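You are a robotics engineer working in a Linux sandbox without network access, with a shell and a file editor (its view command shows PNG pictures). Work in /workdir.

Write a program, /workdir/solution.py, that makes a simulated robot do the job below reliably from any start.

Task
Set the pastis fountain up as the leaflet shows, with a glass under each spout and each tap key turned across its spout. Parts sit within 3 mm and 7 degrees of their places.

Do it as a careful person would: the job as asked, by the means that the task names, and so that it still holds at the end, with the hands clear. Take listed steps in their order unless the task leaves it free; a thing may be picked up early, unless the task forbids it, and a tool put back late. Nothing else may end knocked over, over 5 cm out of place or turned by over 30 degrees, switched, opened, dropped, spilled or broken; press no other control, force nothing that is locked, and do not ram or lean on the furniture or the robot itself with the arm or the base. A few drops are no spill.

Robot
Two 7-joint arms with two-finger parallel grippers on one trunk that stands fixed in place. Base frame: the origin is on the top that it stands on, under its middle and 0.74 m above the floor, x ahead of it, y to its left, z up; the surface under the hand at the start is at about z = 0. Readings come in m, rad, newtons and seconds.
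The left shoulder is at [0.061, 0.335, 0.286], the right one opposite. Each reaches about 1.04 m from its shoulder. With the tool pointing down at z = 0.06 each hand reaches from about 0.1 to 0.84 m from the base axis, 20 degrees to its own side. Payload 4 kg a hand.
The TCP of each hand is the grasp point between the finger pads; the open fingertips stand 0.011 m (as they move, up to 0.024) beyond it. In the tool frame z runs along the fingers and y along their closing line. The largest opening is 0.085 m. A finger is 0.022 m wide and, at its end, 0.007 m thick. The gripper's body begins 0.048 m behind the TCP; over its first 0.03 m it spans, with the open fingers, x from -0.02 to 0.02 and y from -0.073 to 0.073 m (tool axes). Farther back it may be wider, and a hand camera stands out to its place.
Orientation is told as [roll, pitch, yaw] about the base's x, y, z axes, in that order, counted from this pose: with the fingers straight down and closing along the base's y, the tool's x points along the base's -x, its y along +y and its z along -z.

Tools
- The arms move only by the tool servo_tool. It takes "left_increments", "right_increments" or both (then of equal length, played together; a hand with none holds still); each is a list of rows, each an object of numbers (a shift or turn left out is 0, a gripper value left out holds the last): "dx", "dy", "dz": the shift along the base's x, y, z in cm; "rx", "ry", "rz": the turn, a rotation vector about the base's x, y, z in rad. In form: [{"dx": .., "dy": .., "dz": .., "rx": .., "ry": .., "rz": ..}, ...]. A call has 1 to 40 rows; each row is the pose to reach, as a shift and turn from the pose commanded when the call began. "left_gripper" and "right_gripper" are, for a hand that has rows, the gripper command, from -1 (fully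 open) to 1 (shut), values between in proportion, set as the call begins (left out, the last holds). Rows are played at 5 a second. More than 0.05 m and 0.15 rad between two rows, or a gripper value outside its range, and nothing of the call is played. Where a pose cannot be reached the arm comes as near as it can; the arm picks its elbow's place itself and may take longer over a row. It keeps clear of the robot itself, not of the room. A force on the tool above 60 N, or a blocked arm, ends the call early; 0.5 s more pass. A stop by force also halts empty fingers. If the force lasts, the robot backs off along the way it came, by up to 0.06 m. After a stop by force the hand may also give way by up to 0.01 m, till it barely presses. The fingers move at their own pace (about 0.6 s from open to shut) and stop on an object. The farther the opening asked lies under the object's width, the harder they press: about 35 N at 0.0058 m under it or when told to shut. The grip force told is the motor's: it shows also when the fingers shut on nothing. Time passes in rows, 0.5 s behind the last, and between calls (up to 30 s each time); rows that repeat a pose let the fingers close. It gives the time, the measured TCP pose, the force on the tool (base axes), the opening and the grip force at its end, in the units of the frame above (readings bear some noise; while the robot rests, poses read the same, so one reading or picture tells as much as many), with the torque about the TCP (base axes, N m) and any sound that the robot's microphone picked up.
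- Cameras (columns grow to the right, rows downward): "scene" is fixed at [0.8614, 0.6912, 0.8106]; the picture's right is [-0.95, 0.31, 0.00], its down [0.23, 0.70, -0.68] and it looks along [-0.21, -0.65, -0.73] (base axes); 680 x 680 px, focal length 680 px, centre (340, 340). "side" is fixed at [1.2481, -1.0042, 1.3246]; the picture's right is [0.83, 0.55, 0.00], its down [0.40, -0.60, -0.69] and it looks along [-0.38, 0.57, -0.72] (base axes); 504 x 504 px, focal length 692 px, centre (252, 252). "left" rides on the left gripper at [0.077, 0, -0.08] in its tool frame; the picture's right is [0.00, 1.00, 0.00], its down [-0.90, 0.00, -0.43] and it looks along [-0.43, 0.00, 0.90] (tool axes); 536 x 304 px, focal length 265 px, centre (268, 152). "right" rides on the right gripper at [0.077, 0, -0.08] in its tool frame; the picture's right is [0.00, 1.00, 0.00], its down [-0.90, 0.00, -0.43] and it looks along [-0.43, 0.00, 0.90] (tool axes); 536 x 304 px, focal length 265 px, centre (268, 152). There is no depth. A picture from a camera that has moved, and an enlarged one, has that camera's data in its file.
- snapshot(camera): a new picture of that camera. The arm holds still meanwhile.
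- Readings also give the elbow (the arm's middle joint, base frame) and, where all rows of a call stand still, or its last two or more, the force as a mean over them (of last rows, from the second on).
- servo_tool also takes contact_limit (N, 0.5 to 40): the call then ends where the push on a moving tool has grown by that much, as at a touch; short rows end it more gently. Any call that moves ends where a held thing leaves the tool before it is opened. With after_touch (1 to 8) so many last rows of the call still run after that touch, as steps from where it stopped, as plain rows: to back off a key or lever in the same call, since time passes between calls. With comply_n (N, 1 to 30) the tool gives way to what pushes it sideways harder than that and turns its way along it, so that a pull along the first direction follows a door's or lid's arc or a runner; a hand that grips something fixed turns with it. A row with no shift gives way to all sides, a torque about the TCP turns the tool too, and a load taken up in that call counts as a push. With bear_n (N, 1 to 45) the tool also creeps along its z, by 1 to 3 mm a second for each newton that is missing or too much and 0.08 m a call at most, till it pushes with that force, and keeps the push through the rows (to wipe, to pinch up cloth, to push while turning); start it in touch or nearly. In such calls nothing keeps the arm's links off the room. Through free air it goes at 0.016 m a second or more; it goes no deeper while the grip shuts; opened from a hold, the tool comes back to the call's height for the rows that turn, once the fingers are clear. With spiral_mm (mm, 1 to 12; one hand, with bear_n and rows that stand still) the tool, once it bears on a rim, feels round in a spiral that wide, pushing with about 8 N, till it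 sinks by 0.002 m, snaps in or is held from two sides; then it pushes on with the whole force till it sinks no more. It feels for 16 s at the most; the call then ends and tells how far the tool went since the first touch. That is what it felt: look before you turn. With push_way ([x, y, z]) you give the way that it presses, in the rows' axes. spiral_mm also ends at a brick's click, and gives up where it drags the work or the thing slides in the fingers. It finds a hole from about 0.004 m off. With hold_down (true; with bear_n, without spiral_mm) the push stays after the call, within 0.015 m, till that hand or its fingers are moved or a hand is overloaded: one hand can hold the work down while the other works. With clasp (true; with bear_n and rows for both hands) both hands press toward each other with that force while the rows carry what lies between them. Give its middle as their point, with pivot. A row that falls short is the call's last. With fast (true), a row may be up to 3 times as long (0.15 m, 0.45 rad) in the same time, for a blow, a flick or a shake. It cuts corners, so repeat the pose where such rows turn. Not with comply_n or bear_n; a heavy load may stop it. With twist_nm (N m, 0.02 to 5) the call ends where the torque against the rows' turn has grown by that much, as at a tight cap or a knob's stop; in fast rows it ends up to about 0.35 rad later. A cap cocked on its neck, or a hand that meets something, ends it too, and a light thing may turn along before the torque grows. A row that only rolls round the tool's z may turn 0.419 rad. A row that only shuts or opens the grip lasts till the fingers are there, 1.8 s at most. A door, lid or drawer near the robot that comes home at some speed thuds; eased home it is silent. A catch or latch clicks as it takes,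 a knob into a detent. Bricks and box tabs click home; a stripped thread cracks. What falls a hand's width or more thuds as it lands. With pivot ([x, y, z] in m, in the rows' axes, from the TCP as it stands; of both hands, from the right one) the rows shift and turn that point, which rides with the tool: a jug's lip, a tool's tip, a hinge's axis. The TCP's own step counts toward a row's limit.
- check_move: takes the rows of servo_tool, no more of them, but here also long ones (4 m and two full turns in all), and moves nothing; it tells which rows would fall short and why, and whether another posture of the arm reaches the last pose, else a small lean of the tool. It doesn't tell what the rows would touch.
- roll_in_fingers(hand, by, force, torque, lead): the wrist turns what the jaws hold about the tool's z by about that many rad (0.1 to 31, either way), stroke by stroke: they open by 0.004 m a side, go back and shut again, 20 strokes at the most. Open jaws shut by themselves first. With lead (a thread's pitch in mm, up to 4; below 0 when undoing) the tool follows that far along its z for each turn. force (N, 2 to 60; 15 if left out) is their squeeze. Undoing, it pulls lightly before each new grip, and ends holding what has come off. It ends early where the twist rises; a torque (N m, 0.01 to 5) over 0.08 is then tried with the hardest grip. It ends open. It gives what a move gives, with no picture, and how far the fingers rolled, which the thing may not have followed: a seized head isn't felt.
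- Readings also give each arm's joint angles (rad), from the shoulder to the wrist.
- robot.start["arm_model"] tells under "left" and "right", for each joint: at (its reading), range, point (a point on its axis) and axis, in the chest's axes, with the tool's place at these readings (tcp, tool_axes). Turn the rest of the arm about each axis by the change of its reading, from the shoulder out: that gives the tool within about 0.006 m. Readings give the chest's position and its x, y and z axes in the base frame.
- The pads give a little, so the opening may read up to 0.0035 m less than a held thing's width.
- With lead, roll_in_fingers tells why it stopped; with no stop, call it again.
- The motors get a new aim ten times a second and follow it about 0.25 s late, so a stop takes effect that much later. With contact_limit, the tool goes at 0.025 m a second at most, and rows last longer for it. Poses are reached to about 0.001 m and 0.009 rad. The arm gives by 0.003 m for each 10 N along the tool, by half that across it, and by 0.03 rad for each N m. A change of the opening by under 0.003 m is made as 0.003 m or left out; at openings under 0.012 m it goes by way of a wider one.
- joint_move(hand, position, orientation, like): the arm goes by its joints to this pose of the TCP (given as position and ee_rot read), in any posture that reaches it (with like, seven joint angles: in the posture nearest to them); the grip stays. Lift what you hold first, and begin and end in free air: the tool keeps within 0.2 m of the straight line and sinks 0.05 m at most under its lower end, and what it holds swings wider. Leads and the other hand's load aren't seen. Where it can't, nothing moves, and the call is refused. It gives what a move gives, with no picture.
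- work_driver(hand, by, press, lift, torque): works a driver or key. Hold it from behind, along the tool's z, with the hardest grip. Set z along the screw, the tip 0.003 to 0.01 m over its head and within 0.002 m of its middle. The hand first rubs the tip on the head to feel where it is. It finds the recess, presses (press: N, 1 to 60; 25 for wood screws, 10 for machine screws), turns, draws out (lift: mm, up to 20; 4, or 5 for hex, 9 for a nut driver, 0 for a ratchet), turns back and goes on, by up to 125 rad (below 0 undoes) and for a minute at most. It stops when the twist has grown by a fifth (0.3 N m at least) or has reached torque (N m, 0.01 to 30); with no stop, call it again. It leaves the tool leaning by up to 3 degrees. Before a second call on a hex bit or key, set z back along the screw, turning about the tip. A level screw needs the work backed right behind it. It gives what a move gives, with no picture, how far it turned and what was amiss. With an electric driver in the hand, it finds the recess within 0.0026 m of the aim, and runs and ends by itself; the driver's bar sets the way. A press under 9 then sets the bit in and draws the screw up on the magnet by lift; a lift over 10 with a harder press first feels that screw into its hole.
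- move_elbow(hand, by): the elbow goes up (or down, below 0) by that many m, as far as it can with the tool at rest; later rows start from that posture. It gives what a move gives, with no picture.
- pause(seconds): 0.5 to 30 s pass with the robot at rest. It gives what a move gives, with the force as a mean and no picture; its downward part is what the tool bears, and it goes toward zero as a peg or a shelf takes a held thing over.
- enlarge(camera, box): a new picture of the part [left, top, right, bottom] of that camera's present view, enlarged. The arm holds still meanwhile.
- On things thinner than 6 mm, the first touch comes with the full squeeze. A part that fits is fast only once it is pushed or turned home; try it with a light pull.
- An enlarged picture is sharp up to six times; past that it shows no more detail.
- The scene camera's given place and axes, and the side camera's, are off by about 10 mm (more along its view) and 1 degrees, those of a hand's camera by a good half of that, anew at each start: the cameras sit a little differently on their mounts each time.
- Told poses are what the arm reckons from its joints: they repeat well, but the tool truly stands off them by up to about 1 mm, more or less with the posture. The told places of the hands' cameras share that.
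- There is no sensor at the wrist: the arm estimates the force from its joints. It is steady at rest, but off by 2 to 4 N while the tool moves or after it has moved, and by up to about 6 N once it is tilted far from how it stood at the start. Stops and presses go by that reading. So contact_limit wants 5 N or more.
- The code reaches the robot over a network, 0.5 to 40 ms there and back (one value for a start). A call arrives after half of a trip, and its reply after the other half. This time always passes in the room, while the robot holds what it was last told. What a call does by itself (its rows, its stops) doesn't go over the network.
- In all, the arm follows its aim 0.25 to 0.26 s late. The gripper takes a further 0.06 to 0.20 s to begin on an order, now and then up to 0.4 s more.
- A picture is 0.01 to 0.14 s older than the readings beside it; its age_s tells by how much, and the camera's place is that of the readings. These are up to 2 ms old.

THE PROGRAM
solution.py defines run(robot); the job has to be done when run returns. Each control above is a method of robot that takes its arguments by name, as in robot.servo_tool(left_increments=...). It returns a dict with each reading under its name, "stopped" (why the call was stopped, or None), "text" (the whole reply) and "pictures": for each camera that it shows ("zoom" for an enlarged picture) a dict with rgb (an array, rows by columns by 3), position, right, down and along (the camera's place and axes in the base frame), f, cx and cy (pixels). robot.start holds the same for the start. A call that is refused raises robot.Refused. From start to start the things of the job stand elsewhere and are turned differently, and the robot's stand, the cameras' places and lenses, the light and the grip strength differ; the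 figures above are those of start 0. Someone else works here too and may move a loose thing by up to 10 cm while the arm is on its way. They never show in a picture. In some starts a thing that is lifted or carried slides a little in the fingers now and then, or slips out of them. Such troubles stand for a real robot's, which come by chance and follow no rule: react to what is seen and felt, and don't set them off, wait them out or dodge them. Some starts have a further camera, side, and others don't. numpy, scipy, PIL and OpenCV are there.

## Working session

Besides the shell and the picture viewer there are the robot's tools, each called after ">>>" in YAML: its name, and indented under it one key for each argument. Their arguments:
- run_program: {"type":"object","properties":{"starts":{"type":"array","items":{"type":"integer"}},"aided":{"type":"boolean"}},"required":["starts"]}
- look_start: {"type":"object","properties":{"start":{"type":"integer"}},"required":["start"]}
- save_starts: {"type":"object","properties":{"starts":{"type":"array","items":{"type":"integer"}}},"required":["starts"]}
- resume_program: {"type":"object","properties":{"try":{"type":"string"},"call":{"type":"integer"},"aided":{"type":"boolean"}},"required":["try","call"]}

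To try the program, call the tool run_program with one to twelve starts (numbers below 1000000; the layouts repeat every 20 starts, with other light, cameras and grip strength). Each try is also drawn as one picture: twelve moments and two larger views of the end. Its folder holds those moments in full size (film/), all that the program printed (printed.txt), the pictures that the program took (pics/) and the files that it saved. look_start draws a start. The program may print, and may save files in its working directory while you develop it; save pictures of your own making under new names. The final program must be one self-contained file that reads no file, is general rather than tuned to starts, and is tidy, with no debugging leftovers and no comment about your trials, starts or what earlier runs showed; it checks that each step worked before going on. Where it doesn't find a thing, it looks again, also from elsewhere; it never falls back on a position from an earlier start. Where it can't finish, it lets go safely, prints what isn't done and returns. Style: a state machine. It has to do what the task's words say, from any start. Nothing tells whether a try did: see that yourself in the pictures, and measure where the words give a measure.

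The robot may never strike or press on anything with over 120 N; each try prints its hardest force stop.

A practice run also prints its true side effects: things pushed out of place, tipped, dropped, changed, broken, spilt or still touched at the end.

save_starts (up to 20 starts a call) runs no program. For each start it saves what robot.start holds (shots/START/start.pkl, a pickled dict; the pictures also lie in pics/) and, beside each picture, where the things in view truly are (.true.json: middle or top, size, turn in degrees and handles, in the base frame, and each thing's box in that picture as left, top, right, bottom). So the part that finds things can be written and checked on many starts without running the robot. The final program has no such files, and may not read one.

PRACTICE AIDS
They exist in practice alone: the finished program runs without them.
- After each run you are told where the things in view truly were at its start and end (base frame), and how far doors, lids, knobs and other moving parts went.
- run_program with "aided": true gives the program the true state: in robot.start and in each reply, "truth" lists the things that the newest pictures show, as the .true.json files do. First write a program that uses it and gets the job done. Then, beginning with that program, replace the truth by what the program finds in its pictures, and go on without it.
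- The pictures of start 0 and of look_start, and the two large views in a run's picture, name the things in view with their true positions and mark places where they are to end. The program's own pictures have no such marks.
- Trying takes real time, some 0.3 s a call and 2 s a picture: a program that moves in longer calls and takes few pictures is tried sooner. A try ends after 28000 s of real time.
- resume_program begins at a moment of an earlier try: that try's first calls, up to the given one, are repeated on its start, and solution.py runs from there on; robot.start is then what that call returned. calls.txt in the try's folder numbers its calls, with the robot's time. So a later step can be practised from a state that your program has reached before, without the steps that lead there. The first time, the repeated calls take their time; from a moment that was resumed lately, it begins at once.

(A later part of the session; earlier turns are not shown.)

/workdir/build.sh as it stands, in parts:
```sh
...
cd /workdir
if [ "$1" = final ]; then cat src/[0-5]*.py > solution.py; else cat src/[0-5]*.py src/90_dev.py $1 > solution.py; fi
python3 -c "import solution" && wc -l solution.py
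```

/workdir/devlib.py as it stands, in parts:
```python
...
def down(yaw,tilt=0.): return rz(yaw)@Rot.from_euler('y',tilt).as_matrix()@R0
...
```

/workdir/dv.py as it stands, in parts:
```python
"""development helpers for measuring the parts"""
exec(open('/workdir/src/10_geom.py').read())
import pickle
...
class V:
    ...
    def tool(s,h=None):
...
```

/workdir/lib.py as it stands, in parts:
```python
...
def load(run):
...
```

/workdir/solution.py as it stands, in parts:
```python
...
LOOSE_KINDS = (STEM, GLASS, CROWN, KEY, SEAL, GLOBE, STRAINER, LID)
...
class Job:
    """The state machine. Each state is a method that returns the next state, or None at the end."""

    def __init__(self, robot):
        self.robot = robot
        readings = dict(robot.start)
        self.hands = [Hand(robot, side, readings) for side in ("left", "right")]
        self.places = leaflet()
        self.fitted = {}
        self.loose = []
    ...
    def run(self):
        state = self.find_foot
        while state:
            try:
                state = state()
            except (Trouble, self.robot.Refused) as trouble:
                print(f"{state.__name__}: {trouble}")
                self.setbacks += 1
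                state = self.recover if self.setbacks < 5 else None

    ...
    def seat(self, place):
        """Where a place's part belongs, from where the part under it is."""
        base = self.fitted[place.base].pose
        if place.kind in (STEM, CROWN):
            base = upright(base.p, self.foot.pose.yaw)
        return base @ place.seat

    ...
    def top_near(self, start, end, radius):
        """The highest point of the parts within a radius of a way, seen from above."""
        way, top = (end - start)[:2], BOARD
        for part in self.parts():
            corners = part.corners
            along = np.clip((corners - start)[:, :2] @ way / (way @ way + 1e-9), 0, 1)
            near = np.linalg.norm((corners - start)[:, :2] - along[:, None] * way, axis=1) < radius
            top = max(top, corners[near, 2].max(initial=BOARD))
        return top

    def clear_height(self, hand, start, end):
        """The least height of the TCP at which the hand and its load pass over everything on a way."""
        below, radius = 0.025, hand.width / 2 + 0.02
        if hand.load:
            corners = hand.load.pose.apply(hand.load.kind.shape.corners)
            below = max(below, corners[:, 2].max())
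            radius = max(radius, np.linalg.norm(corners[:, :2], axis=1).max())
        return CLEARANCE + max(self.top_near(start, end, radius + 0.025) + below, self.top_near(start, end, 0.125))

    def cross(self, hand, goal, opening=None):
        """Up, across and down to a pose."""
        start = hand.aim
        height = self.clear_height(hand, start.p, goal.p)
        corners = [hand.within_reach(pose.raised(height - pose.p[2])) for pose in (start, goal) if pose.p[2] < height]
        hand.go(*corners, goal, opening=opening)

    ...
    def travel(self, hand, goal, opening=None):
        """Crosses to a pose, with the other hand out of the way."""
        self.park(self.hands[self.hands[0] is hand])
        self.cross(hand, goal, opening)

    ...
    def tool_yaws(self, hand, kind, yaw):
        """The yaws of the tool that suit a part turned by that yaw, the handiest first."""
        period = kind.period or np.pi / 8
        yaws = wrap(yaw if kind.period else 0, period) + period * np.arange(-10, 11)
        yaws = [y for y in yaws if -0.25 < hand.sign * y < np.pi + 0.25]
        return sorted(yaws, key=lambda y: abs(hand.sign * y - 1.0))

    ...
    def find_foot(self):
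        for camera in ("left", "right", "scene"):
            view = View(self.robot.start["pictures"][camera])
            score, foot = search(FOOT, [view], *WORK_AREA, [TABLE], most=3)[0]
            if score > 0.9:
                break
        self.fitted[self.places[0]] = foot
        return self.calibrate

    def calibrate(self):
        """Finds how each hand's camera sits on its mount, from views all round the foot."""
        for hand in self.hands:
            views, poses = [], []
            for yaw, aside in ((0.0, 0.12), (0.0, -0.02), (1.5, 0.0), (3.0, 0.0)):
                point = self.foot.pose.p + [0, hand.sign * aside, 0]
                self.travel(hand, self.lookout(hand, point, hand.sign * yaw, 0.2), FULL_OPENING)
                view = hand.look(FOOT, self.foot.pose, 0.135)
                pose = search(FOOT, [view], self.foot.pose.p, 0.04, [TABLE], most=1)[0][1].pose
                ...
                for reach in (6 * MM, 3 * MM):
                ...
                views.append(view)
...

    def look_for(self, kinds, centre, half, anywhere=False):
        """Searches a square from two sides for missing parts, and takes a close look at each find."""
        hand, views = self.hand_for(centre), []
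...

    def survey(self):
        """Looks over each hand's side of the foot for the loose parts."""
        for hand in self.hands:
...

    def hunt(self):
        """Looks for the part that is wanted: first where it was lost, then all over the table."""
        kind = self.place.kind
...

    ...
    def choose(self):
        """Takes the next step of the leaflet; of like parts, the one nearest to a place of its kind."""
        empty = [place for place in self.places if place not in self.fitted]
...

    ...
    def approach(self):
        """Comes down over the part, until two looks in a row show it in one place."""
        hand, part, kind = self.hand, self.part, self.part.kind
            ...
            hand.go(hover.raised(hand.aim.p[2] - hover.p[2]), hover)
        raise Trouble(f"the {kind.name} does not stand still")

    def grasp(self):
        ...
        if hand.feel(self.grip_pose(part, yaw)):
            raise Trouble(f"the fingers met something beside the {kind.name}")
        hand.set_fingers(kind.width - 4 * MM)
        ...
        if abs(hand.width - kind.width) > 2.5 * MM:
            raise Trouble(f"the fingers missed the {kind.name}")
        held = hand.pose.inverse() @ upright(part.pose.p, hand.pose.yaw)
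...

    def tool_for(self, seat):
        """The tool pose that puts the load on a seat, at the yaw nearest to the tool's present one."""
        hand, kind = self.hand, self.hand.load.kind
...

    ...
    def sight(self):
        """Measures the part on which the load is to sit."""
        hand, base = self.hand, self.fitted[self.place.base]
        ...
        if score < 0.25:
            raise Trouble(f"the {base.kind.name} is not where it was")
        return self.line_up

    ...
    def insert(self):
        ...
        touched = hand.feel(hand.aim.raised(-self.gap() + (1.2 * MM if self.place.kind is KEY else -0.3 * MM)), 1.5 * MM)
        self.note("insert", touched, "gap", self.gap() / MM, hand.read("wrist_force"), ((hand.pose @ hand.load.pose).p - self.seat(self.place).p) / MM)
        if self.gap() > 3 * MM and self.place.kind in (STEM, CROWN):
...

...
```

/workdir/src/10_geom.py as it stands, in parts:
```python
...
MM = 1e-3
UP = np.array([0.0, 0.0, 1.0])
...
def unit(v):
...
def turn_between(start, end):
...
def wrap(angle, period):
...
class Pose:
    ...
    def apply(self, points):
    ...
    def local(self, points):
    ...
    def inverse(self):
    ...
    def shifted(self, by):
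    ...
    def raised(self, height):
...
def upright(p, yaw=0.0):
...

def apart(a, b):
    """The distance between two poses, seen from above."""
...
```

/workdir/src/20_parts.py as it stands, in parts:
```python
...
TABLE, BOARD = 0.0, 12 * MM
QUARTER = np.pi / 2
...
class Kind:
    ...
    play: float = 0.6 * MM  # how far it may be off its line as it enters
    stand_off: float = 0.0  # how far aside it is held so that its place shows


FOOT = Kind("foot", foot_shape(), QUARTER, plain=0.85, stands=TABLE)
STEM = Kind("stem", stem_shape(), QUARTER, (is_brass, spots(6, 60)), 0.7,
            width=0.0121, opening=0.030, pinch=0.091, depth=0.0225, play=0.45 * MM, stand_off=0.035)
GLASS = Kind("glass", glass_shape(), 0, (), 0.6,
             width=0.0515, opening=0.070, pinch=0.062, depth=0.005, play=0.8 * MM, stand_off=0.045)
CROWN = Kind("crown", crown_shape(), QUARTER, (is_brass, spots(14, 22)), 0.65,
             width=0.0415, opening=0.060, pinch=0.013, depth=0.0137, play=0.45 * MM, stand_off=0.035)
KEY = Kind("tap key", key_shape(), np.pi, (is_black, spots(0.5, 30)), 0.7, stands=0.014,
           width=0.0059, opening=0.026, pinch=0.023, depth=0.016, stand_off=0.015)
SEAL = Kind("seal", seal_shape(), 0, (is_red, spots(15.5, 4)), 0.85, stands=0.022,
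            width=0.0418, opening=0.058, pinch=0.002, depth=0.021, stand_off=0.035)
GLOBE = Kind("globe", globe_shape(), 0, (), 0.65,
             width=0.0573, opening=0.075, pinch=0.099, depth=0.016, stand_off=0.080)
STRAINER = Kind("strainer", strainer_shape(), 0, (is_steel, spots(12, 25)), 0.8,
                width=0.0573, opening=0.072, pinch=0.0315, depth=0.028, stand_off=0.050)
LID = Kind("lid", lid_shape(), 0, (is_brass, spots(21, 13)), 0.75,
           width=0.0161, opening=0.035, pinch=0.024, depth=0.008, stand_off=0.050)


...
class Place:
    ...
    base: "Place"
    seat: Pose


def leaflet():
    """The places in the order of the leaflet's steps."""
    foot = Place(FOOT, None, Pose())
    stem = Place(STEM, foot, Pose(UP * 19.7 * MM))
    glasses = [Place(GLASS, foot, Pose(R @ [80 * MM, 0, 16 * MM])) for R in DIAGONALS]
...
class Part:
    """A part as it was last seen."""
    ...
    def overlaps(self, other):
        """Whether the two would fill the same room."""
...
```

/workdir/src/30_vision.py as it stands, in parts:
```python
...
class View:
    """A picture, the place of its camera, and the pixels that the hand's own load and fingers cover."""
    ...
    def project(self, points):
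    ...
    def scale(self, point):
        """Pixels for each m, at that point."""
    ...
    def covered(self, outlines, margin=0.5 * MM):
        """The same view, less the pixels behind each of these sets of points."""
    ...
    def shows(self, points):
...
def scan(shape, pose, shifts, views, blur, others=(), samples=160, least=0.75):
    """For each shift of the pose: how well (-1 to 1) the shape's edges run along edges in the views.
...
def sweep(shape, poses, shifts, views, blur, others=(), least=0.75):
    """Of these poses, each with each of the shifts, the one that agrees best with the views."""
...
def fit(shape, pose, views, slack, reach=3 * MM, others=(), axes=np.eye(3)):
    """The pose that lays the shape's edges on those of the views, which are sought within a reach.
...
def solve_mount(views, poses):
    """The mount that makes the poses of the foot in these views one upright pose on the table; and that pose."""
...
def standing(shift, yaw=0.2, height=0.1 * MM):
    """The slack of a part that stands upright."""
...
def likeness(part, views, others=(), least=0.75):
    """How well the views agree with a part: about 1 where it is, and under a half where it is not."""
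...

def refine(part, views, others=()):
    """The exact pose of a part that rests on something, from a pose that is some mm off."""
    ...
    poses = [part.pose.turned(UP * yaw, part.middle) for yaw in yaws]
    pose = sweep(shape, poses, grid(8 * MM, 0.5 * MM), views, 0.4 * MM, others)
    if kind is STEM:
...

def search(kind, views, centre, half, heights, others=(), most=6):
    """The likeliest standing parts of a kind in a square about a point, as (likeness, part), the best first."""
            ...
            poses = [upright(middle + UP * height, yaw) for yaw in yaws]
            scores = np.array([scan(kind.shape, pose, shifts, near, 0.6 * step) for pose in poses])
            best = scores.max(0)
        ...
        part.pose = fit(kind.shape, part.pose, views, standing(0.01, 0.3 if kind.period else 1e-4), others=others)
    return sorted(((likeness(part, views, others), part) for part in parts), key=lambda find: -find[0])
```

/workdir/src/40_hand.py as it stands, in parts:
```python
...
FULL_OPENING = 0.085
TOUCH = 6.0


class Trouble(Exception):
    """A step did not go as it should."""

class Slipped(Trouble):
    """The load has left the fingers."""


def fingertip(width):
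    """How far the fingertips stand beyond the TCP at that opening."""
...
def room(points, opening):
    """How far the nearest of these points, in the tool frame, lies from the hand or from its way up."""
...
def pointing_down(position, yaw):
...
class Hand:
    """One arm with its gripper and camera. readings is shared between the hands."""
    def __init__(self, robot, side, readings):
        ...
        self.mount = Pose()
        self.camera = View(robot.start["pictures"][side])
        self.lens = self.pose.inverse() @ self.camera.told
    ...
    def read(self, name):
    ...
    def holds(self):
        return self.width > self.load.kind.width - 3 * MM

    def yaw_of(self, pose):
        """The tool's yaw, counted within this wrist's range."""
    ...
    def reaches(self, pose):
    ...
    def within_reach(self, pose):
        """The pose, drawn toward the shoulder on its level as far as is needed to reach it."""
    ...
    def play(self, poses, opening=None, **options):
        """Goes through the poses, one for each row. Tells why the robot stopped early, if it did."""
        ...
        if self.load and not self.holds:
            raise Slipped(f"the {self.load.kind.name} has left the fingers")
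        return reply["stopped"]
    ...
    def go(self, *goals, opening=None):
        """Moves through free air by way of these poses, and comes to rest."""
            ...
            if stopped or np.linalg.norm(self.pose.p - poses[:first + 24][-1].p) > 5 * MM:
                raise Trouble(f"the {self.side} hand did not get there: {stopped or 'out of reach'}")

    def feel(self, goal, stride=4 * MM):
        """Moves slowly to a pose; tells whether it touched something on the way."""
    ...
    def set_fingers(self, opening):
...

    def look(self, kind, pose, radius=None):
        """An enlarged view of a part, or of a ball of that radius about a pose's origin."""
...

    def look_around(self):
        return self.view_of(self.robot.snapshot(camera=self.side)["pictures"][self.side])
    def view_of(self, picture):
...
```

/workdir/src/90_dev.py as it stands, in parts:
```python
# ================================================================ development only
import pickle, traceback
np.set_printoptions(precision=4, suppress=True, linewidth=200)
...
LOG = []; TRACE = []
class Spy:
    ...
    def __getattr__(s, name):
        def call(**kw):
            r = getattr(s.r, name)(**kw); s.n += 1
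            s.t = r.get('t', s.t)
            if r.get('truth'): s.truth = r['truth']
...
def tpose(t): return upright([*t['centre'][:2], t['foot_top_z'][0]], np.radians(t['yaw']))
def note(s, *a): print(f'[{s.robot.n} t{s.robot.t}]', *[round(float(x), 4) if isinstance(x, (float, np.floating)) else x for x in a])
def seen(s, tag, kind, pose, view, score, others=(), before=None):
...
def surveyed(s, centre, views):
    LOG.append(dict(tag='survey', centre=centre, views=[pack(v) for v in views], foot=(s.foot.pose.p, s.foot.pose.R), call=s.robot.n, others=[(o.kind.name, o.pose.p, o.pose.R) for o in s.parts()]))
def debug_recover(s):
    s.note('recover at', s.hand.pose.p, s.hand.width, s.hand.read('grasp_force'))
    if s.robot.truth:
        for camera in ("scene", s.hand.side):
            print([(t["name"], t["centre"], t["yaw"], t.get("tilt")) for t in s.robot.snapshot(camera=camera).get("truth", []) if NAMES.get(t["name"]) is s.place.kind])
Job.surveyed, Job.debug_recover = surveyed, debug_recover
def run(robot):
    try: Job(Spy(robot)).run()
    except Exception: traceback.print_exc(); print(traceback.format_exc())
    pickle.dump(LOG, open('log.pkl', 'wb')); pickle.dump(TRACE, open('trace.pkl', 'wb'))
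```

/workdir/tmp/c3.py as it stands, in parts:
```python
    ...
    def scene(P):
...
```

View /workdir/tmp/a.png

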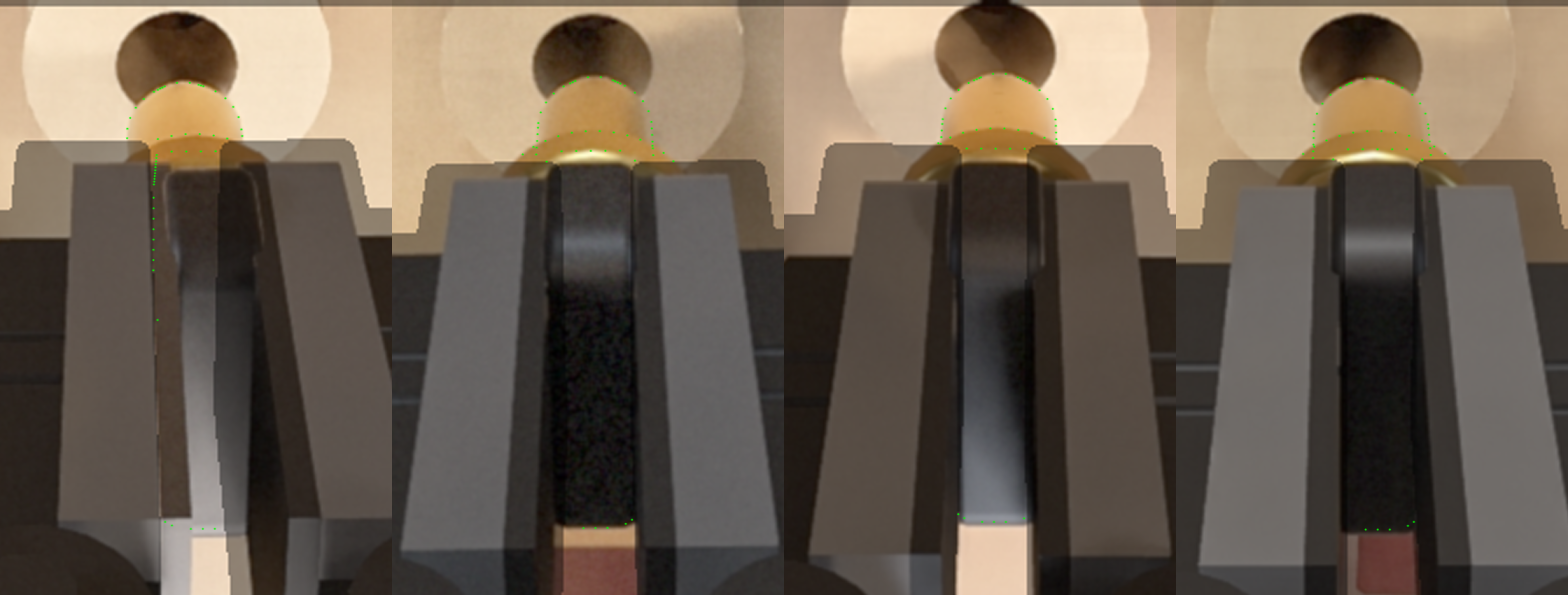

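```bash
cd /workdir && cat > src/50_job.py <<'EOF'


# ---------------------------------------------------------------- the job

CLEARANCE = 0.02
SURE = 0.7
MOST_SETBACKS = 12
WORK_AREA = np.array([0.55, 0.0, 0.0]), 0.32
SIDE = 0.29


class Job:
    """The state machine. Each state is a method that returns the next state, or None at the end."""

    def __init__(self, robot):
        self.robot = robot
        readings = dict(robot.start)
        self.hands = [Hand(robot, side, readings) for side in ("left", "right")]
        self.places = leaflet()
        self.fitted, self.loose = {}, []
        self.foot_seen_by = {}
        self.hand, self.place, self.part, self.lost = self.hands[0], None, None, None
        self.resume, self.setbacks = self.get_ready, 0

    def run(self):
        state = self.get_ready
        while state:
            try:
                state = state()
            except (Trouble, self.robot.Refused) as trouble:
                print(f"{state.__name__}: {trouble}")
                self.setbacks += 1
                if self.setbacks < MOST_SETBACKS:
                    state = self.recover
                else:
                    state = self.give_up if self.setbacks < MOST_SETBACKS + 4 else None
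        left = [place.kind.name for place in self.places if place not in self.fitted]
        print("Not done: " + ", ".join(left) if left else "The fountain is set up.")

    # what is known of the table

    @property
    def foot(self):
        return self.fitted[self.places[0]]

    def parts(self, but=None):
        return [part for part in (*self.fitted.values(), *self.loose) if part is not but]

    def missing(self, kind):
        return sum(place.kind is kind for place in self.places) > sum(part.kind is kind for part in self.parts())

    def hand_for(self, point):
        return self.hands[int(point[1] < self.foot.pose.p[1])]

    def seat(self, place):
        """Where a place's part belongs, from where the part under it is."""
        base = self.fitted[place.base].pose
        if place.kind in (STEM, CROWN):
            base = upright(base.p, self.foot.pose.yaw)
        return base @ place.seat

    def target(self, place):
        """The seat, shifted within its play toward where it is meant to be over the foot."""
        seat = self.seat(place)
        off = ((self.foot_seen_by[self.hand] @ place.on_foot).p - seat.p) * [1, 1, 0]
        return seat.shifted(unit(off) * min(np.linalg.norm(off), 0.45 * MM))

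    # ways through the room

    def top_near(self, start, end, radius):
        """The highest point of the parts within a radius of a way, seen from above."""
        way, top = (end - start)[:2], BOARD
        for corners in (part.corners for part in self.parts()):
            along = np.clip((corners - start)[:, :2] @ way / (way @ way + 1e-9), 0, 1)
            near = np.linalg.norm((corners - start)[:, :2] - along[:, None] * way, axis=1) < radius
            top = max(top, corners[near, 2].max(initial=BOARD))
        return top

    def clear_height(self, hand, start, end):
        """The least height of the TCP at which the hand and its load pass over everything on a way."""
        below, radius = 0.025, hand.width / 2 + 0.02
        if hand.load:
            below = max(below, hand.load.corners[:, 2].max())
            radius = max(radius, np.linalg.norm(hand.load.corners[:, :2], axis=1).max())
        return CLEARANCE + max(self.top_near(start, end, radius + 0.025) + below, self.top_near(start, end, 0.125))

    def cross(self, hand, goal, opening=None):
        """Up, across and down to a pose."""
        start = hand.aim
        height = self.clear_height(hand, start.p, goal.p)
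        corners = [hand.within_reach(pose.raised(height - pose.p[2])) for pose in (start, goal) if pose.p[2] < height]
        hand.go(*corners, goal, opening=opening)

    def park(self, hand):
        if apart(hand.aim, hand.rest) > 0.01:
            self.cross(hand, hand.rest)

    def travel(self, hand, goal, opening=None):
        """Crosses to a pose, with the other hand out of the way."""
        self.park(self.hands[self.hands[0] is hand])
        self.hand = hand
        self.cross(hand, goal, opening)

    def look_out(self, hand, point, yaw, height, slant):
        """Takes the TCP to that height, where the camera sees a point at a slant from straight down."""
        pose = pointing_down([*point[:2], height], hand.sign * yaw)
        back = (pose.apply(hand.lens.p)[2] - point[2]) * np.tan(slant) - hand.lens.p[0]
        pose = hand.within_reach(pose.shifted(pose.R[:, 0] * back))
        pose.p[2] = max(height, self.clear_height(hand, pose.p, pose.p))
        self.travel(hand, pose, FULL_OPENING)

    def tool_yaws(self, hand, kind, yaw):
        """The yaws of the tool that suit a part turned by that yaw, the handiest first."""
        period = kind.period or np.pi / 8
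        yaws = wrap(yaw if kind.period else 0, period) + period * np.arange(-10, 11)
        yaws = [y for y in yaws if -0.25 < hand.sign * y < np.pi + 0.25]
        return sorted(yaws, key=lambda y: abs(hand.sign * y - 1.0))

    # getting to know the table

    def get_ready(self):
        for hand in self.hands:
            self.hand = hand
            hand.unwind()
        self.resume = self.find_foot
        return self.find_foot

    def views_of_table(self):
        for hand in self.hands:
            yield View(self.robot.start["pictures"][hand.side])
        for hand in self.hands:
            self.look_out(hand, WORK_AREA[0], 0.5 * (self.setbacks % 3), 0.33, 0.2)
            yield hand.look_around()

    def find_foot(self):
        for view in self.views_of_table():
            for score, foot in search(FOOT, [view], *WORK_AREA, [TABLE], most=3)[:1]:
                self.note("foot", score)
                if score > SURE:
                    self.fitted[self.places[0]] = foot
                    return self.calibrate
        raise Trouble("the foot is not found")

    def calibrate(self):
        """Finds how each hand's camera sits on its mount, from views all round the foot."""
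        for hand in self.hands:
            views, poses = [], []
            for yaw, aside in ((0.0, 0.12), (0.0, -0.02), (1.5, 0.0), (3.0, 0.0)):
                self.look_out(hand, self.foot.pose.p + [0, hand.sign * aside, 0], yaw, 0.2, 0.35)
                view = hand.look_near(self.foot.pose.p, 0.135)
                pose = search(FOOT, [view], self.foot.pose.p, 0.04, [TABLE], most=1)[0][1].pose
                pose = upright(pose.p, self.foot.pose.yaw + wrap(pose.yaw - self.foot.pose.yaw, QUARTER))
                for reach in (6 * MM, 3 * MM):
                    pose = fit(FOOT.shape, pose, [view], [0.01] * 3 + [0.03] * 3, reach)
                self.seen("calibrate", FOOT, pose, view, likeness(Part(FOOT, pose), [view]))
                if likeness(Part(FOOT, pose), [view]) < SURE:
                    raise Trouble("the foot is not where it was")
                views.append(view)
                poses.append(pose)
            hand.mount, self.foot.pose = solve_mount(views, poses)
            self.foot_seen_by[hand] = self.foot.pose
        self.resume = self.choose
        return self.survey

    def examine(self, part):
        """Takes a close look at a resting part and corrects its pose. Tells whether it is there."""
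        view, others = self.hand.look(part), self.parts(but=part)
        part.pose = refine(part, [view], others)
        self.seen("examine", part.kind, part.pose, view, likeness(part, [view], others), others)
        return likeness(part, [view], others) > SURE

    def look_for(self, kinds, centre, half, anywhere=False):
        """Searches a square from two sides for missing parts, and takes a close look at each find."""
        hand, views, finds = self.hand_for(centre), [], []
        for yaw in np.array([0.0, 1.5]) + 0.5 * (self.setbacks % 3):
            self.look_out(hand, centre, yaw, 0.30, 0.3)
            views.append(hand.look_near(centre, half))
        self.surveyed(centre, views)
        for kind in filter(self.missing, kinds):
            heights = {kind.stands, BOARD, TABLE} if anywhere else {kind.stands}
            finds += search(kind, views, centre, half, heights, self.parts(), 8 if kind in (GLASS, KEY) else 3)
        for score, part in sorted(finds, key=lambda find: -find[0]):
            if (score > 0.45 and self.missing(part.kind)
                    and not any(part.overlaps(other) for other in self.parts()) and self.examine(part)):
                self.loose.append(part)

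    def survey(self):
        """Looks over each hand's side of the foot for the loose parts."""
        for hand in self.hands:
            self.look_for(LOOSE_KINDS, self.foot.pose.p + [0, hand.sign * SIDE, 0], 0.2)
        return self.choose

    def hunt(self):
        """Looks for the part that is wanted: first where it was lost, then all over the table."""
        kind = self.place.kind
        squares = [(self.foot.pose.p + [0, aside, 0], 0.2) for aside in (SIDE, -SIDE, 0)]
        if self.lost is not None:
            squares.insert(0, (self.lost * [1, 1, 0], 0.14))
        for centre, half in squares:
            self.look_for([kind], centre, half, anywhere=True)
            if not self.missing(kind):
                self.lost = None
                return self.choose
        self.setbacks += 3
        raise Trouble(f"the {kind.name} is not found")

    # taking a part

    def choose(self):
        """Takes the next step of the leaflet; of like parts, the one nearest to a place of its kind."""
        self.resume = self.choose
        empty = [place for place in self.places if place not in self.fitted]
        if not empty:
            return self.inspect
        self.place = empty[0]
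        later = self.places[self.places.index(self.place):]
        if any(place.kind in (CROWN, GLOBE) and place in self.fitted for place in later):
            return self.give_up
        if self.missing(self.place.kind):
            return self.hunt
        pairs = [(place, part) for place in empty for part in self.loose if place.kind is part.kind is self.place.kind]
        self.place, self.part = min(pairs, key=lambda pair: apart(self.seat(pair[0]), pair[1].pose))
        return self.approach

    def grip_pose(self, part, yaw):
        return pointing_down(part.pose.p + UP * (part.kind.pinch + fingertip(part.kind.width)), yaw)

    def best_grip(self, hand, part):
        """The handiest grip that leaves the open fingers room about a part."""
        def cramp(grip):
            rooms = [room(grip.local(other.corners), part.kind.opening) for other in self.parts(but=part)]
            return -min(*rooms, 0.012) + (not hand.reaches(grip.raised(0.05)))
        return min((self.grip_pose(part, yaw) for yaw in self.tool_yaws(hand, part.kind, part.pose.yaw)), key=cramp)

    def approach(self):
        """Comes down over the part, until two looks in a row show it in one place."""
        part, kind, hand = self.part, self.part.kind, self.hand_for(self.part.pose.p)
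        grip = self.best_grip(hand, part)
        self.travel(hand, grip.raised(max(self.clear_height(hand, grip.p, grip.p) - grip.p[2], 0.05)), kind.opening)
        for look in range(5):
            before = part.pose
            if not self.examine(part):
                self.loose.remove(part)
                self.lost = before.p
                raise Trouble(f"the {kind.name} is not where it was")
            if look and apart(before, part.pose) < 1.5 * MM:
                return self.grasp
            hover = self.best_grip(hand, part).raised(kind.shape.height - kind.pinch + 0.012)
            hand.go(hover.raised(hand.aim.p[2] - hover.p[2]), hover)
        raise Trouble(f"the {kind.name} does not stand still")

    def grasp(self):
        hand, part, kind = self.hand, self.part, self.part.kind
        yaw = min(self.tool_yaws(hand, kind, part.pose.yaw), key=lambda y: abs(y - hand.yaw_of(hand.aim)))
        if hand.feel(self.grip_pose(part, yaw)):
            raise Trouble(f"the fingers met something beside the {kind.name}")
        hand.set_fingers(kind.width - 4 * MM)
        hand.play([hand.aim] * 2)
        if abs(hand.width - kind.width) > 2.5 * MM:
            raise Trouble(f"the fingers missed the {kind.name}")
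        held = hand.pose.inverse() @ upright(part.pose.p, hand.pose.yaw)
        held.p[1] = 0
        hand.load = Part(kind, held)
        self.loose.remove(part)
        hand.go(hand.aim.raised(0.025))
        hand.load.pose = self.measure_load()
        return self.carry

    def measure_load(self):
        """How the load sits in the fingers now."""
        hand, kind = self.hand, self.hand.load.kind
        part = Part(kind, hand.load_pose)
        view = hand.look(part)
        score, part.pose = refine_held(part, view, hand.pose)
        self.seen("load", kind, part.pose, view, score, (), hand.load_pose)
        if score < 0.4:
            raise Trouble(f"the {kind.name} is not seen in the fingers")
        return hand.pose.inverse() @ part.pose

    # fitting it

    def tool_for(self, seat):
        """The tool pose that puts the load on a seat, at the yaw nearest to the tool's present one."""
        hand, kind = self.hand, self.hand.load.kind
        now = (hand.aim @ hand.load.pose).yaw
        yaw = now - wrap(now - seat.yaw, kind.period) if kind.period else now
        return upright(seat.p, yaw) @ hand.load.pose.inverse()

    def carry(self):
        """Brings the load beside its place, so that the place shows."""
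        hand, kind = self.hand, self.place.kind
        seat = self.seat(self.place)
        beside = pointing_down(seat.p, self.tool_yaws(hand, kind, seat.yaw)[0])
        beside = beside.shifted(-beside.R[:, 0] * kind.stand_off)
        beside.p[2] = self.clear_height(hand, beside.p, seat.p)
        self.travel(hand, beside)
        return self.sight

    def sight(self):
        """Measures the part on which the load is to sit."""
        hand, base = self.hand, self.fitted[self.place.base]
        others = self.parts(but=base)
        view = hand.past_load(hand.look_near(self.seat(self.place).p + UP * self.place.kind.depth / 2, 0.05))
        slack = standing(3 * MM, 0.01 if base.kind.period else 1e-4)
        found = Part(base.kind, fit(base.kind.shape, base.pose, [view], slack, 4 * MM, others))
        self.seen("sight", base.kind, found.pose, view, likeness(found, [view], others, 0.02), others, base.pose)
        if likeness(found, [view], others, 0.02) < 0.6:
            self.follow_fountain()
            raise Trouble(f"the {base.kind.name} is not where it was")
        base.pose = found.pose
        if base is self.foot:
            self.foot_seen_by[hand] = base.pose
        return self.line_up

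    def follow_fountain(self):
        """Looks whether the foot has been moved with all that is on it, or the part under the load alone."""
        hand, base = self.hand, self.fitted[self.place.base]
        view, before = hand.past_load(hand.look_around()), self.foot.pose
        for score, foot in search(FOOT, [view], before.p, 0.12, [TABLE], most=3, least=0.3)[:1]:
            if score > 0.6:
                move = upright(foot.pose.p, before.yaw + wrap(foot.pose.yaw - before.yaw, QUARTER)) @ before.inverse()
                for part in self.fitted.values():
                    part.pose = move @ part.pose
                self.foot_seen_by = {seer: move @ pose for seer, pose in self.foot_seen_by.items()}
        found = Part(base.kind, refine(base, [view], self.parts(but=base), 0.3))
        if likeness(found, [view], self.parts(but=base), 0.3) > 0.6:
            base.pose = found.pose

    def line_up(self):
        """Holds the load just over the mouth of its place."""
        hand, kind = self.hand, self.place.kind
        mouth = self.target(self.place).raised(kind.depth + 2 * MM)
        above = self.tool_for(mouth.raised(0.013))
        hand.go(above.raised(max(0, hand.aim.p[2] - above.p[2])), above)
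        hand.load.pose = self.measure_load()
        if hand.feel(self.tool_for(mouth), 3 * MM):
            raise Trouble(f"the {kind.name} met something over its place")
        for _ in range(8):
            miss = (hand.load_pose.p - mouth.p) * [1, 1, 0]
            if np.linalg.norm(miss) < kind.play:
                break
            hand.play([hand.aim.shifted(-0.6 * miss)] * 2)
        if np.linalg.norm(self.measure_load().p - hand.load.pose.p) > 2 * MM:
            raise Trouble(f"the {kind.name} slid in the fingers")
        return self.insert

    def gap(self):
        return self.hand.load_pose.p[2] - self.seat(self.place).p[2]

    def insert(self):
        hand, kind = self.hand, self.place.kind
        touched = hand.feel(hand.aim.raised(kind.drop - self.gap()), 1.5 * MM)
        self.note("insert", touched, hand.read("wrist_force"), (hand.load_pose.p - self.target(self.place).p) / MM)
        if self.gap() > 3 * MM and kind in (STEM, CROWN):
            hand.play([hand.aim] * 3, bear_n=8, spiral_mm=4)
            self.note("spiral", hand.read("wrist_force"), (hand.load_pose.p - self.target(self.place).p) / MM)
        if self.gap() > 3 * MM:
            raise Trouble(f"the {kind.name} does not go in")
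        return self.release

    def release(self):
        hand, kind = self.hand, self.place.kind
        self.fitted[self.place] = Part(kind, self.seat(self.place))
        hand.let_go(kind.opening)
        hand.go(hand.aim.raised(kind.shape.height - kind.pinch + 0.025))
        return self.verify

    # checking

    def check(self, place, leeway):
        """Takes a close look at a fitted part. If it is off its seat, it counts as loose or lost again."""
        part, seat = self.fitted[place], self.seat(place)
        kind, others, view = part.kind, self.parts(but=part), self.hand.look(part)
        spin = 0.05 if kind.period else 1e-4
        found = Part(kind, fit(kind.shape, part.pose, [view], [2 * MM] * 3 + [0.02, 0.02, spin], 3 * MM, others))
        score = likeness(found, [view], others, 0.3)
        self.seen("check", kind, found.pose, view, score, others, seat)
        if score > 0.55 and np.linalg.norm(found.pose.p - seat.p) < leeway and angle_between(seat, found.pose) < 0.1:
            part.pose = fit(kind.shape, part.pose, [view], standing(2 * MM, spin), 3 * MM, others)
            return
        del self.fitted[place]
        part.pose = found.pose
        self.loose.append(part)
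        raise Trouble(f"the {kind.name} is not on its seat")

    def verify(self):
        self.check(self.place, 2.8 * MM)
        return self.choose

    def inspect(self):
        """Checks from both sides the fitted parts on which nothing rests."""
        self.resume = self.inspect
        bases = [place.base for place in self.fitted]
        tops = [place for place in self.fitted if place.base and place not in bases and place.kind is not SEAL]
        for hand in self.hands:
            places = [place for place in tops if self.hand_for(self.seat(place).p) is hand]
            if places:
                self.look_out(hand, self.foot.pose.p + [0, hand.sign * 0.15, 0.1], 0.0, 0.32, 0.25)
            for place in places:
                self.check(place, 5 * MM)
        return self.finish if len(self.fitted) == len(self.places) else self.choose

    # setbacks, and the end

    def recover(self):
        """Gets the hand clear of things, and goes back to the start of the step."""
        hand = self.hand
        self.debug_recover()
        if hand.load and not hand.holds:
            self.lost = hand.pose.p
            hand.let_go(hand.load.kind.opening)
            if apart(hand.pose, self.foot.pose) < 0.2:
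                self.resume = self.inspect
        elif not hand.load and self.part and hand.width < self.part.kind.opening - 3 * MM:
            hand.let_go(self.part.kind.opening)
        hand.go(hand.within_reach(hand.aim.raised(0.04)))
        return self.carry if hand.load else self.resume

    def give_up(self):
        """Sets the load down where it came from."""
        hand = self.hand
        if hand.load and hand.holds:
            if self.setbacks < MOST_SETBACKS + 2:
                self.travel(hand, self.tool_for(self.part.pose.raised(0.03)))
            hand.feel(hand.aim.raised(self.part.pose.p[2] - hand.load_pose.p[2]))
        if hand.load:
            hand.let_go(hand.load.kind.opening)
            hand.go(hand.within_reach(hand.aim.raised(0.05)))
        return self.finish

    def finish(self):
        for hand in self.hands:
            self.park(hand)


def run(robot):
    Job(robot).run()
EOF
python3 - <<'EOF'
s=open('src/10_geom.py').read()
s=s.replace('''def apart(a, b):''','''def angle_between(a, b):
    return np.linalg.norm(turn_between(a.R, b.R))


def apart(a, b):''')
open('src/10_geom.py','w').write(s)

s=open('src/20_parts.py').read()
s=s.replace('''    stand_off: float = 0.0  # how far aside it is held so that its place shows
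''','''    stand_off: float = 0.0  # how far aside it is held so that its place shows
    drop: float = 0.0       # how far over its seat it is let go
''')
s=s.replace("pinch=0.023, depth=0.016, stand_off=0.015)","pinch=0.025, depth=0.016, stand_off=0.015, drop=1.2 * MM)")
s=s.replace("pinch=0.024, depth=0.008, stand_off=0.050)\n","pinch=0.024, depth=0.008, stand_off=0.050, drop=0.3 * MM)\nLOOSE_KINDS = (STEM, GLASS, CROWN, KEY, SEAL, GLOBE, STRAINER, LID)\n")
s=s.replace('''    seat: Pose

''','''    seat: Pose

    @property
    def on_foot(self):
        return self.base.on_foot @ self.seat if self.base else self.seat

''')
open('src/20_parts.py','w').write(s)

s=open('src/30_vision.py').read()
s=s.replace("def refine(part, views, others=()):","def refine(part, views, others=(), least=0.75):").replace("views, 0.4 * MM, others)","views, 0.4 * MM, others, least)")
s=s.replace('''def search(kind, views, centre, half, heights, others=(), most=6):''','''def refine_held(part, view, tool):
    """The likeness and the pose of a part that may have slid between the fingers of a tool."""
    kind, finds = part.kind, []
    sinks = [0.0] if kind is KEY else np.arange(-4, 8, 0.5)
    slides = np.array([(x, 0, z) for x in np.arange(-12, 12, 0.5) for z in sinks]) * MM @ tool.R.T
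    slack = [2 * MM, 1 * MM, 0.3 * MM if kind is KEY else 2 * MM, 0.02, 0.02, 0.02 if kind.period else 1e-4]
    for start in (part.pose, sweep(kind.shape, [part.pose], slides, [view], 0.5 * MM, (), 0.3)):
        pose = fit(kind.shape, start, [view], slack, 2 * MM, (), tool.R)
        finds.append((likeness(Part(kind, pose), [view], (), 0.3), pose))
    return finds[int(finds[1][0] > finds[0][0] + 0.1)]


def search(kind, views, centre, half, heights, others=(), most=6, least=0.75):''')
s=s.replace("scan(kind.shape, pose, shifts, near, 0.6 * step) for","scan(kind.shape, pose, shifts, near, 0.6 * step, least=least) for")
s=s.replace("(likeness(part, views, others), part) for part in parts","(likeness(part, views, others, least), part) for part in parts")
open('src/30_vision.py','w').write(s)

s=open('src/40_hand.py').read()
s=s.replace('''TOUCH = 6.0
''','''TOUCH = 6.0
POSTURE = [-0.4, 0.5, -0.9, 1.5, 0.4, 1.4, 2.4]
''')
s=s.replace('''class Slipped(Trouble):
    """The load has left the fingers."""


''','')
s=s.replace("raise Slipped(","raise Trouble(")
s=s.replace('''- 0.008

''','''- 0.008
        self.rest = pointing_down(self.shoulder + [0.42, self.sign * 0.08, 0.03], self.sign * 0.8)

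''')
s=s.replace('''        return self.width > self.load.kind.width - 3 * MM
''','''        return self.width > self.load.kind.width - 3 * MM and self.read("grasp_force") > 2

    @property
    def load_pose(self):
        return self.pose @ self.load.pose
''')
a=s.index('    def look(self'); b=s.index('    def look_around')
s=s[:a]+'''    def let_go(self, opening):
        self.load = None
        self.set_fingers(opening)

    def unwind(self):
        """Brings an arm that is wound the other way round into its usual posture, high over the table."""
        if np.abs(self.read("joint angles") - POSTURE).max() > 2.5:
            high = pointing_down(self.shoulder + [0.46, 0, 0.14], 0.0)
            self.go(self.aim.raised(high.p[2] - self.aim.p[2]), high)
            self.readings.update(self.robot.joint_move(hand=self.side, position=high.p.tolist(),
                                                       orientation=[0, 0, 0], like=POSTURE))
            self.aim = self.pose

    def zoom(self, points, margin):
        """An enlarged view of some points, with a margin about them."""
        self.camera.told, self.camera.mount = self.pose @ self.lens, self.mount
        pixels, size = self.camera.project(points), np.array(self.camera.free.shape[::-1])
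        half = np.ptp(pixels, axis=0) / 2 + margin * self.camera.scale(points.mean(0))
        half = np.clip(max(half / size), 1 / 12, 0.5) * size
        middle = np.clip((pixels.min(0) + pixels.max(0)) / 2, half, size - half)
        corners = [int(round(v)) for v in (*(middle - half), *(middle + half))]
        return self.view_of(self.robot.enlarge(camera=self.side, box=corners)["pictures"]["zoom"])

    def look(self, part):
        return self.zoom(part.corners, 10 * MM)

    def look_near(self, point, radius):
        return self.zoom(point[None], radius)

'''+s[b:]
s+='''
    def past_load(self, view):
        return view.covered((self.load_pose.apply(body.corners) for body in self.load.kind.shape.bodies), 4 * MM)
'''
open('src/40_hand.py','w').write(s)

s=open('src/90_dev.py').read()
s=s.replace("            r = getattr(s.r, name)(**kw); s.n += 1\n","            if s.n > 800: raise SystemError('call budget')\n            r = getattr(s.r, name)(**kw); s.n += 1\n")
s=s.replace("def note(s, *a): print(f'[{s.robot.n} t{s.robot.t}]', *[round(float(x), 4) if isinstance(x, (float, np.floating)) else x for x in a])",
"NOTES = io.StringIO()\ndef note(s, *a): print(f'[{s.robot.n} t{s.robot.t}]', *[round(float(x), 4) if isinstance(x, (float, np.floating)) else x for x in a], file=NOTES)")
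s=s.replace("import pickle, traceback","import pickle, traceback, io")
a=s.index('def debug_recover'); b=s.index('Job.surveyed')
s=s[:a]+'''def debug_recover(s):
    s.note('recover at', s.hand.pose.p, s.hand.width, s.hand.read('grasp_force')); print('   at call', s.robot.n)
'''+s[b:]
s=s.replace("    pickle.dump(LOG,","    open('notes.txt', 'w').write(NOTES.getvalue()); pickle.dump(LOG,")
s=s.replace("except Exception: traceback.print_exc(); print(traceback.format_exc())","except Exception: print(traceback.format_exc()[-700:])")
open('src/90_dev.py','w').write(s)
EOF
./build.sh && python3 -m pyflakes solution.py 2>/dev/null | head; cat > tmp/t14.py <<'EOF'
import sys; sys.path.insert(0,'/workdir')
from lib import *
for s in range(20):
    S=pickle.load(open(f'shots/{s}/start.pkl','rb')); T=json.load(open(glob.glob(f'shots/{s}/pics/*scene.true.json')[0])); T=T if isinstance(T,list) else [v for v in T.values() if isinstance(v,list)][0]
    f=[t for t in T if t['name']=='fountain foot'][0]; out=[]
    for c in ('left','right'):
        F=search(FOOT,[View(S['pictures'][c])],*WORK_AREA,[TABLE],most=3)
        out.append([(round(float(sc),2),round(float(np.linalg.norm(p.pose.p[:2]-(f.get('centre') or f.get('middle'))[:2])*1000))) for sc,p in F[:2]])
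    print(s,out)
EOF
python3 tmp/t14.py
```

```text
1308 solution.py
0 [[(1.1, 2), (0.33, 149)], [(1.04, 4), (0.33, 121)]]
1 [[(1.07, 3), (0.39, 113)], [(0.87, 9), (0.37, 105)]]
2 [[(0.93, 5), (0.44, 111)], [(0.9, 7), (0.3, 77)]]
3 [[(1.1, 10), (0.34, 102)], [(0.96, 5), (0.36, 148)]]
4 [[(1.07, 10), (0.39, 120)], [(0.83, 3), (0.28, 147)]]
5 [[(1.08, 6), (0.38, 109)], [(1.04, 3), (0.32, 91)]]
6 [[(1.02, 7), (1.02, 7)], [(1.05, 8), (1.05, 8)]]
7 [[(1.05, 7), (1.0, 9)], [(1.06, 5), (0.42, 118)]]
8 [[(0.97, 9), (0.34, 113)], [(1.05, 5), (0.31, 152)]]
9 [[(1.1, 4), (0.42, 111)], [(1.06, 6), (0.45, 114)]]
10 [[(1.08, 7), (0.36, 148)], [(0.28, 91), (0.23, 17)]]
11 [[(0.99, 12), (0.35, 144)], [(1.03, 9), (0.41, 120)]]
12 [[(1.06, 7), (0.44, 110)], [(0.97, 10), (0.44, 22)]]
13 [[(0.99, 5), (0.35, 152)], [(1.02, 14), (0.46, 109)]]
14 [[(1.05, 6), (0.36, 118)], [(1.01, 10), (0.53, 112)]]
15 [[(1.0, 8), (0.35, 138)], [(0.96, 9), (0.29, 153)]]
16 [[(0.97, 9), (0.34, 156)], [(0.98, 3), (0.45, 13)]]
17 [[(1.01, 11), (1.01, 11)], [(0.66, 8), (0.48, 12)]]
18 [[(1.09, 3), (0.33, 115)], [(1.08, 6), (0.39, 104)]]
19 [[(1.08, 7), (0.38, 106)], [(0.99, 10), (0.31, 114)]]
```

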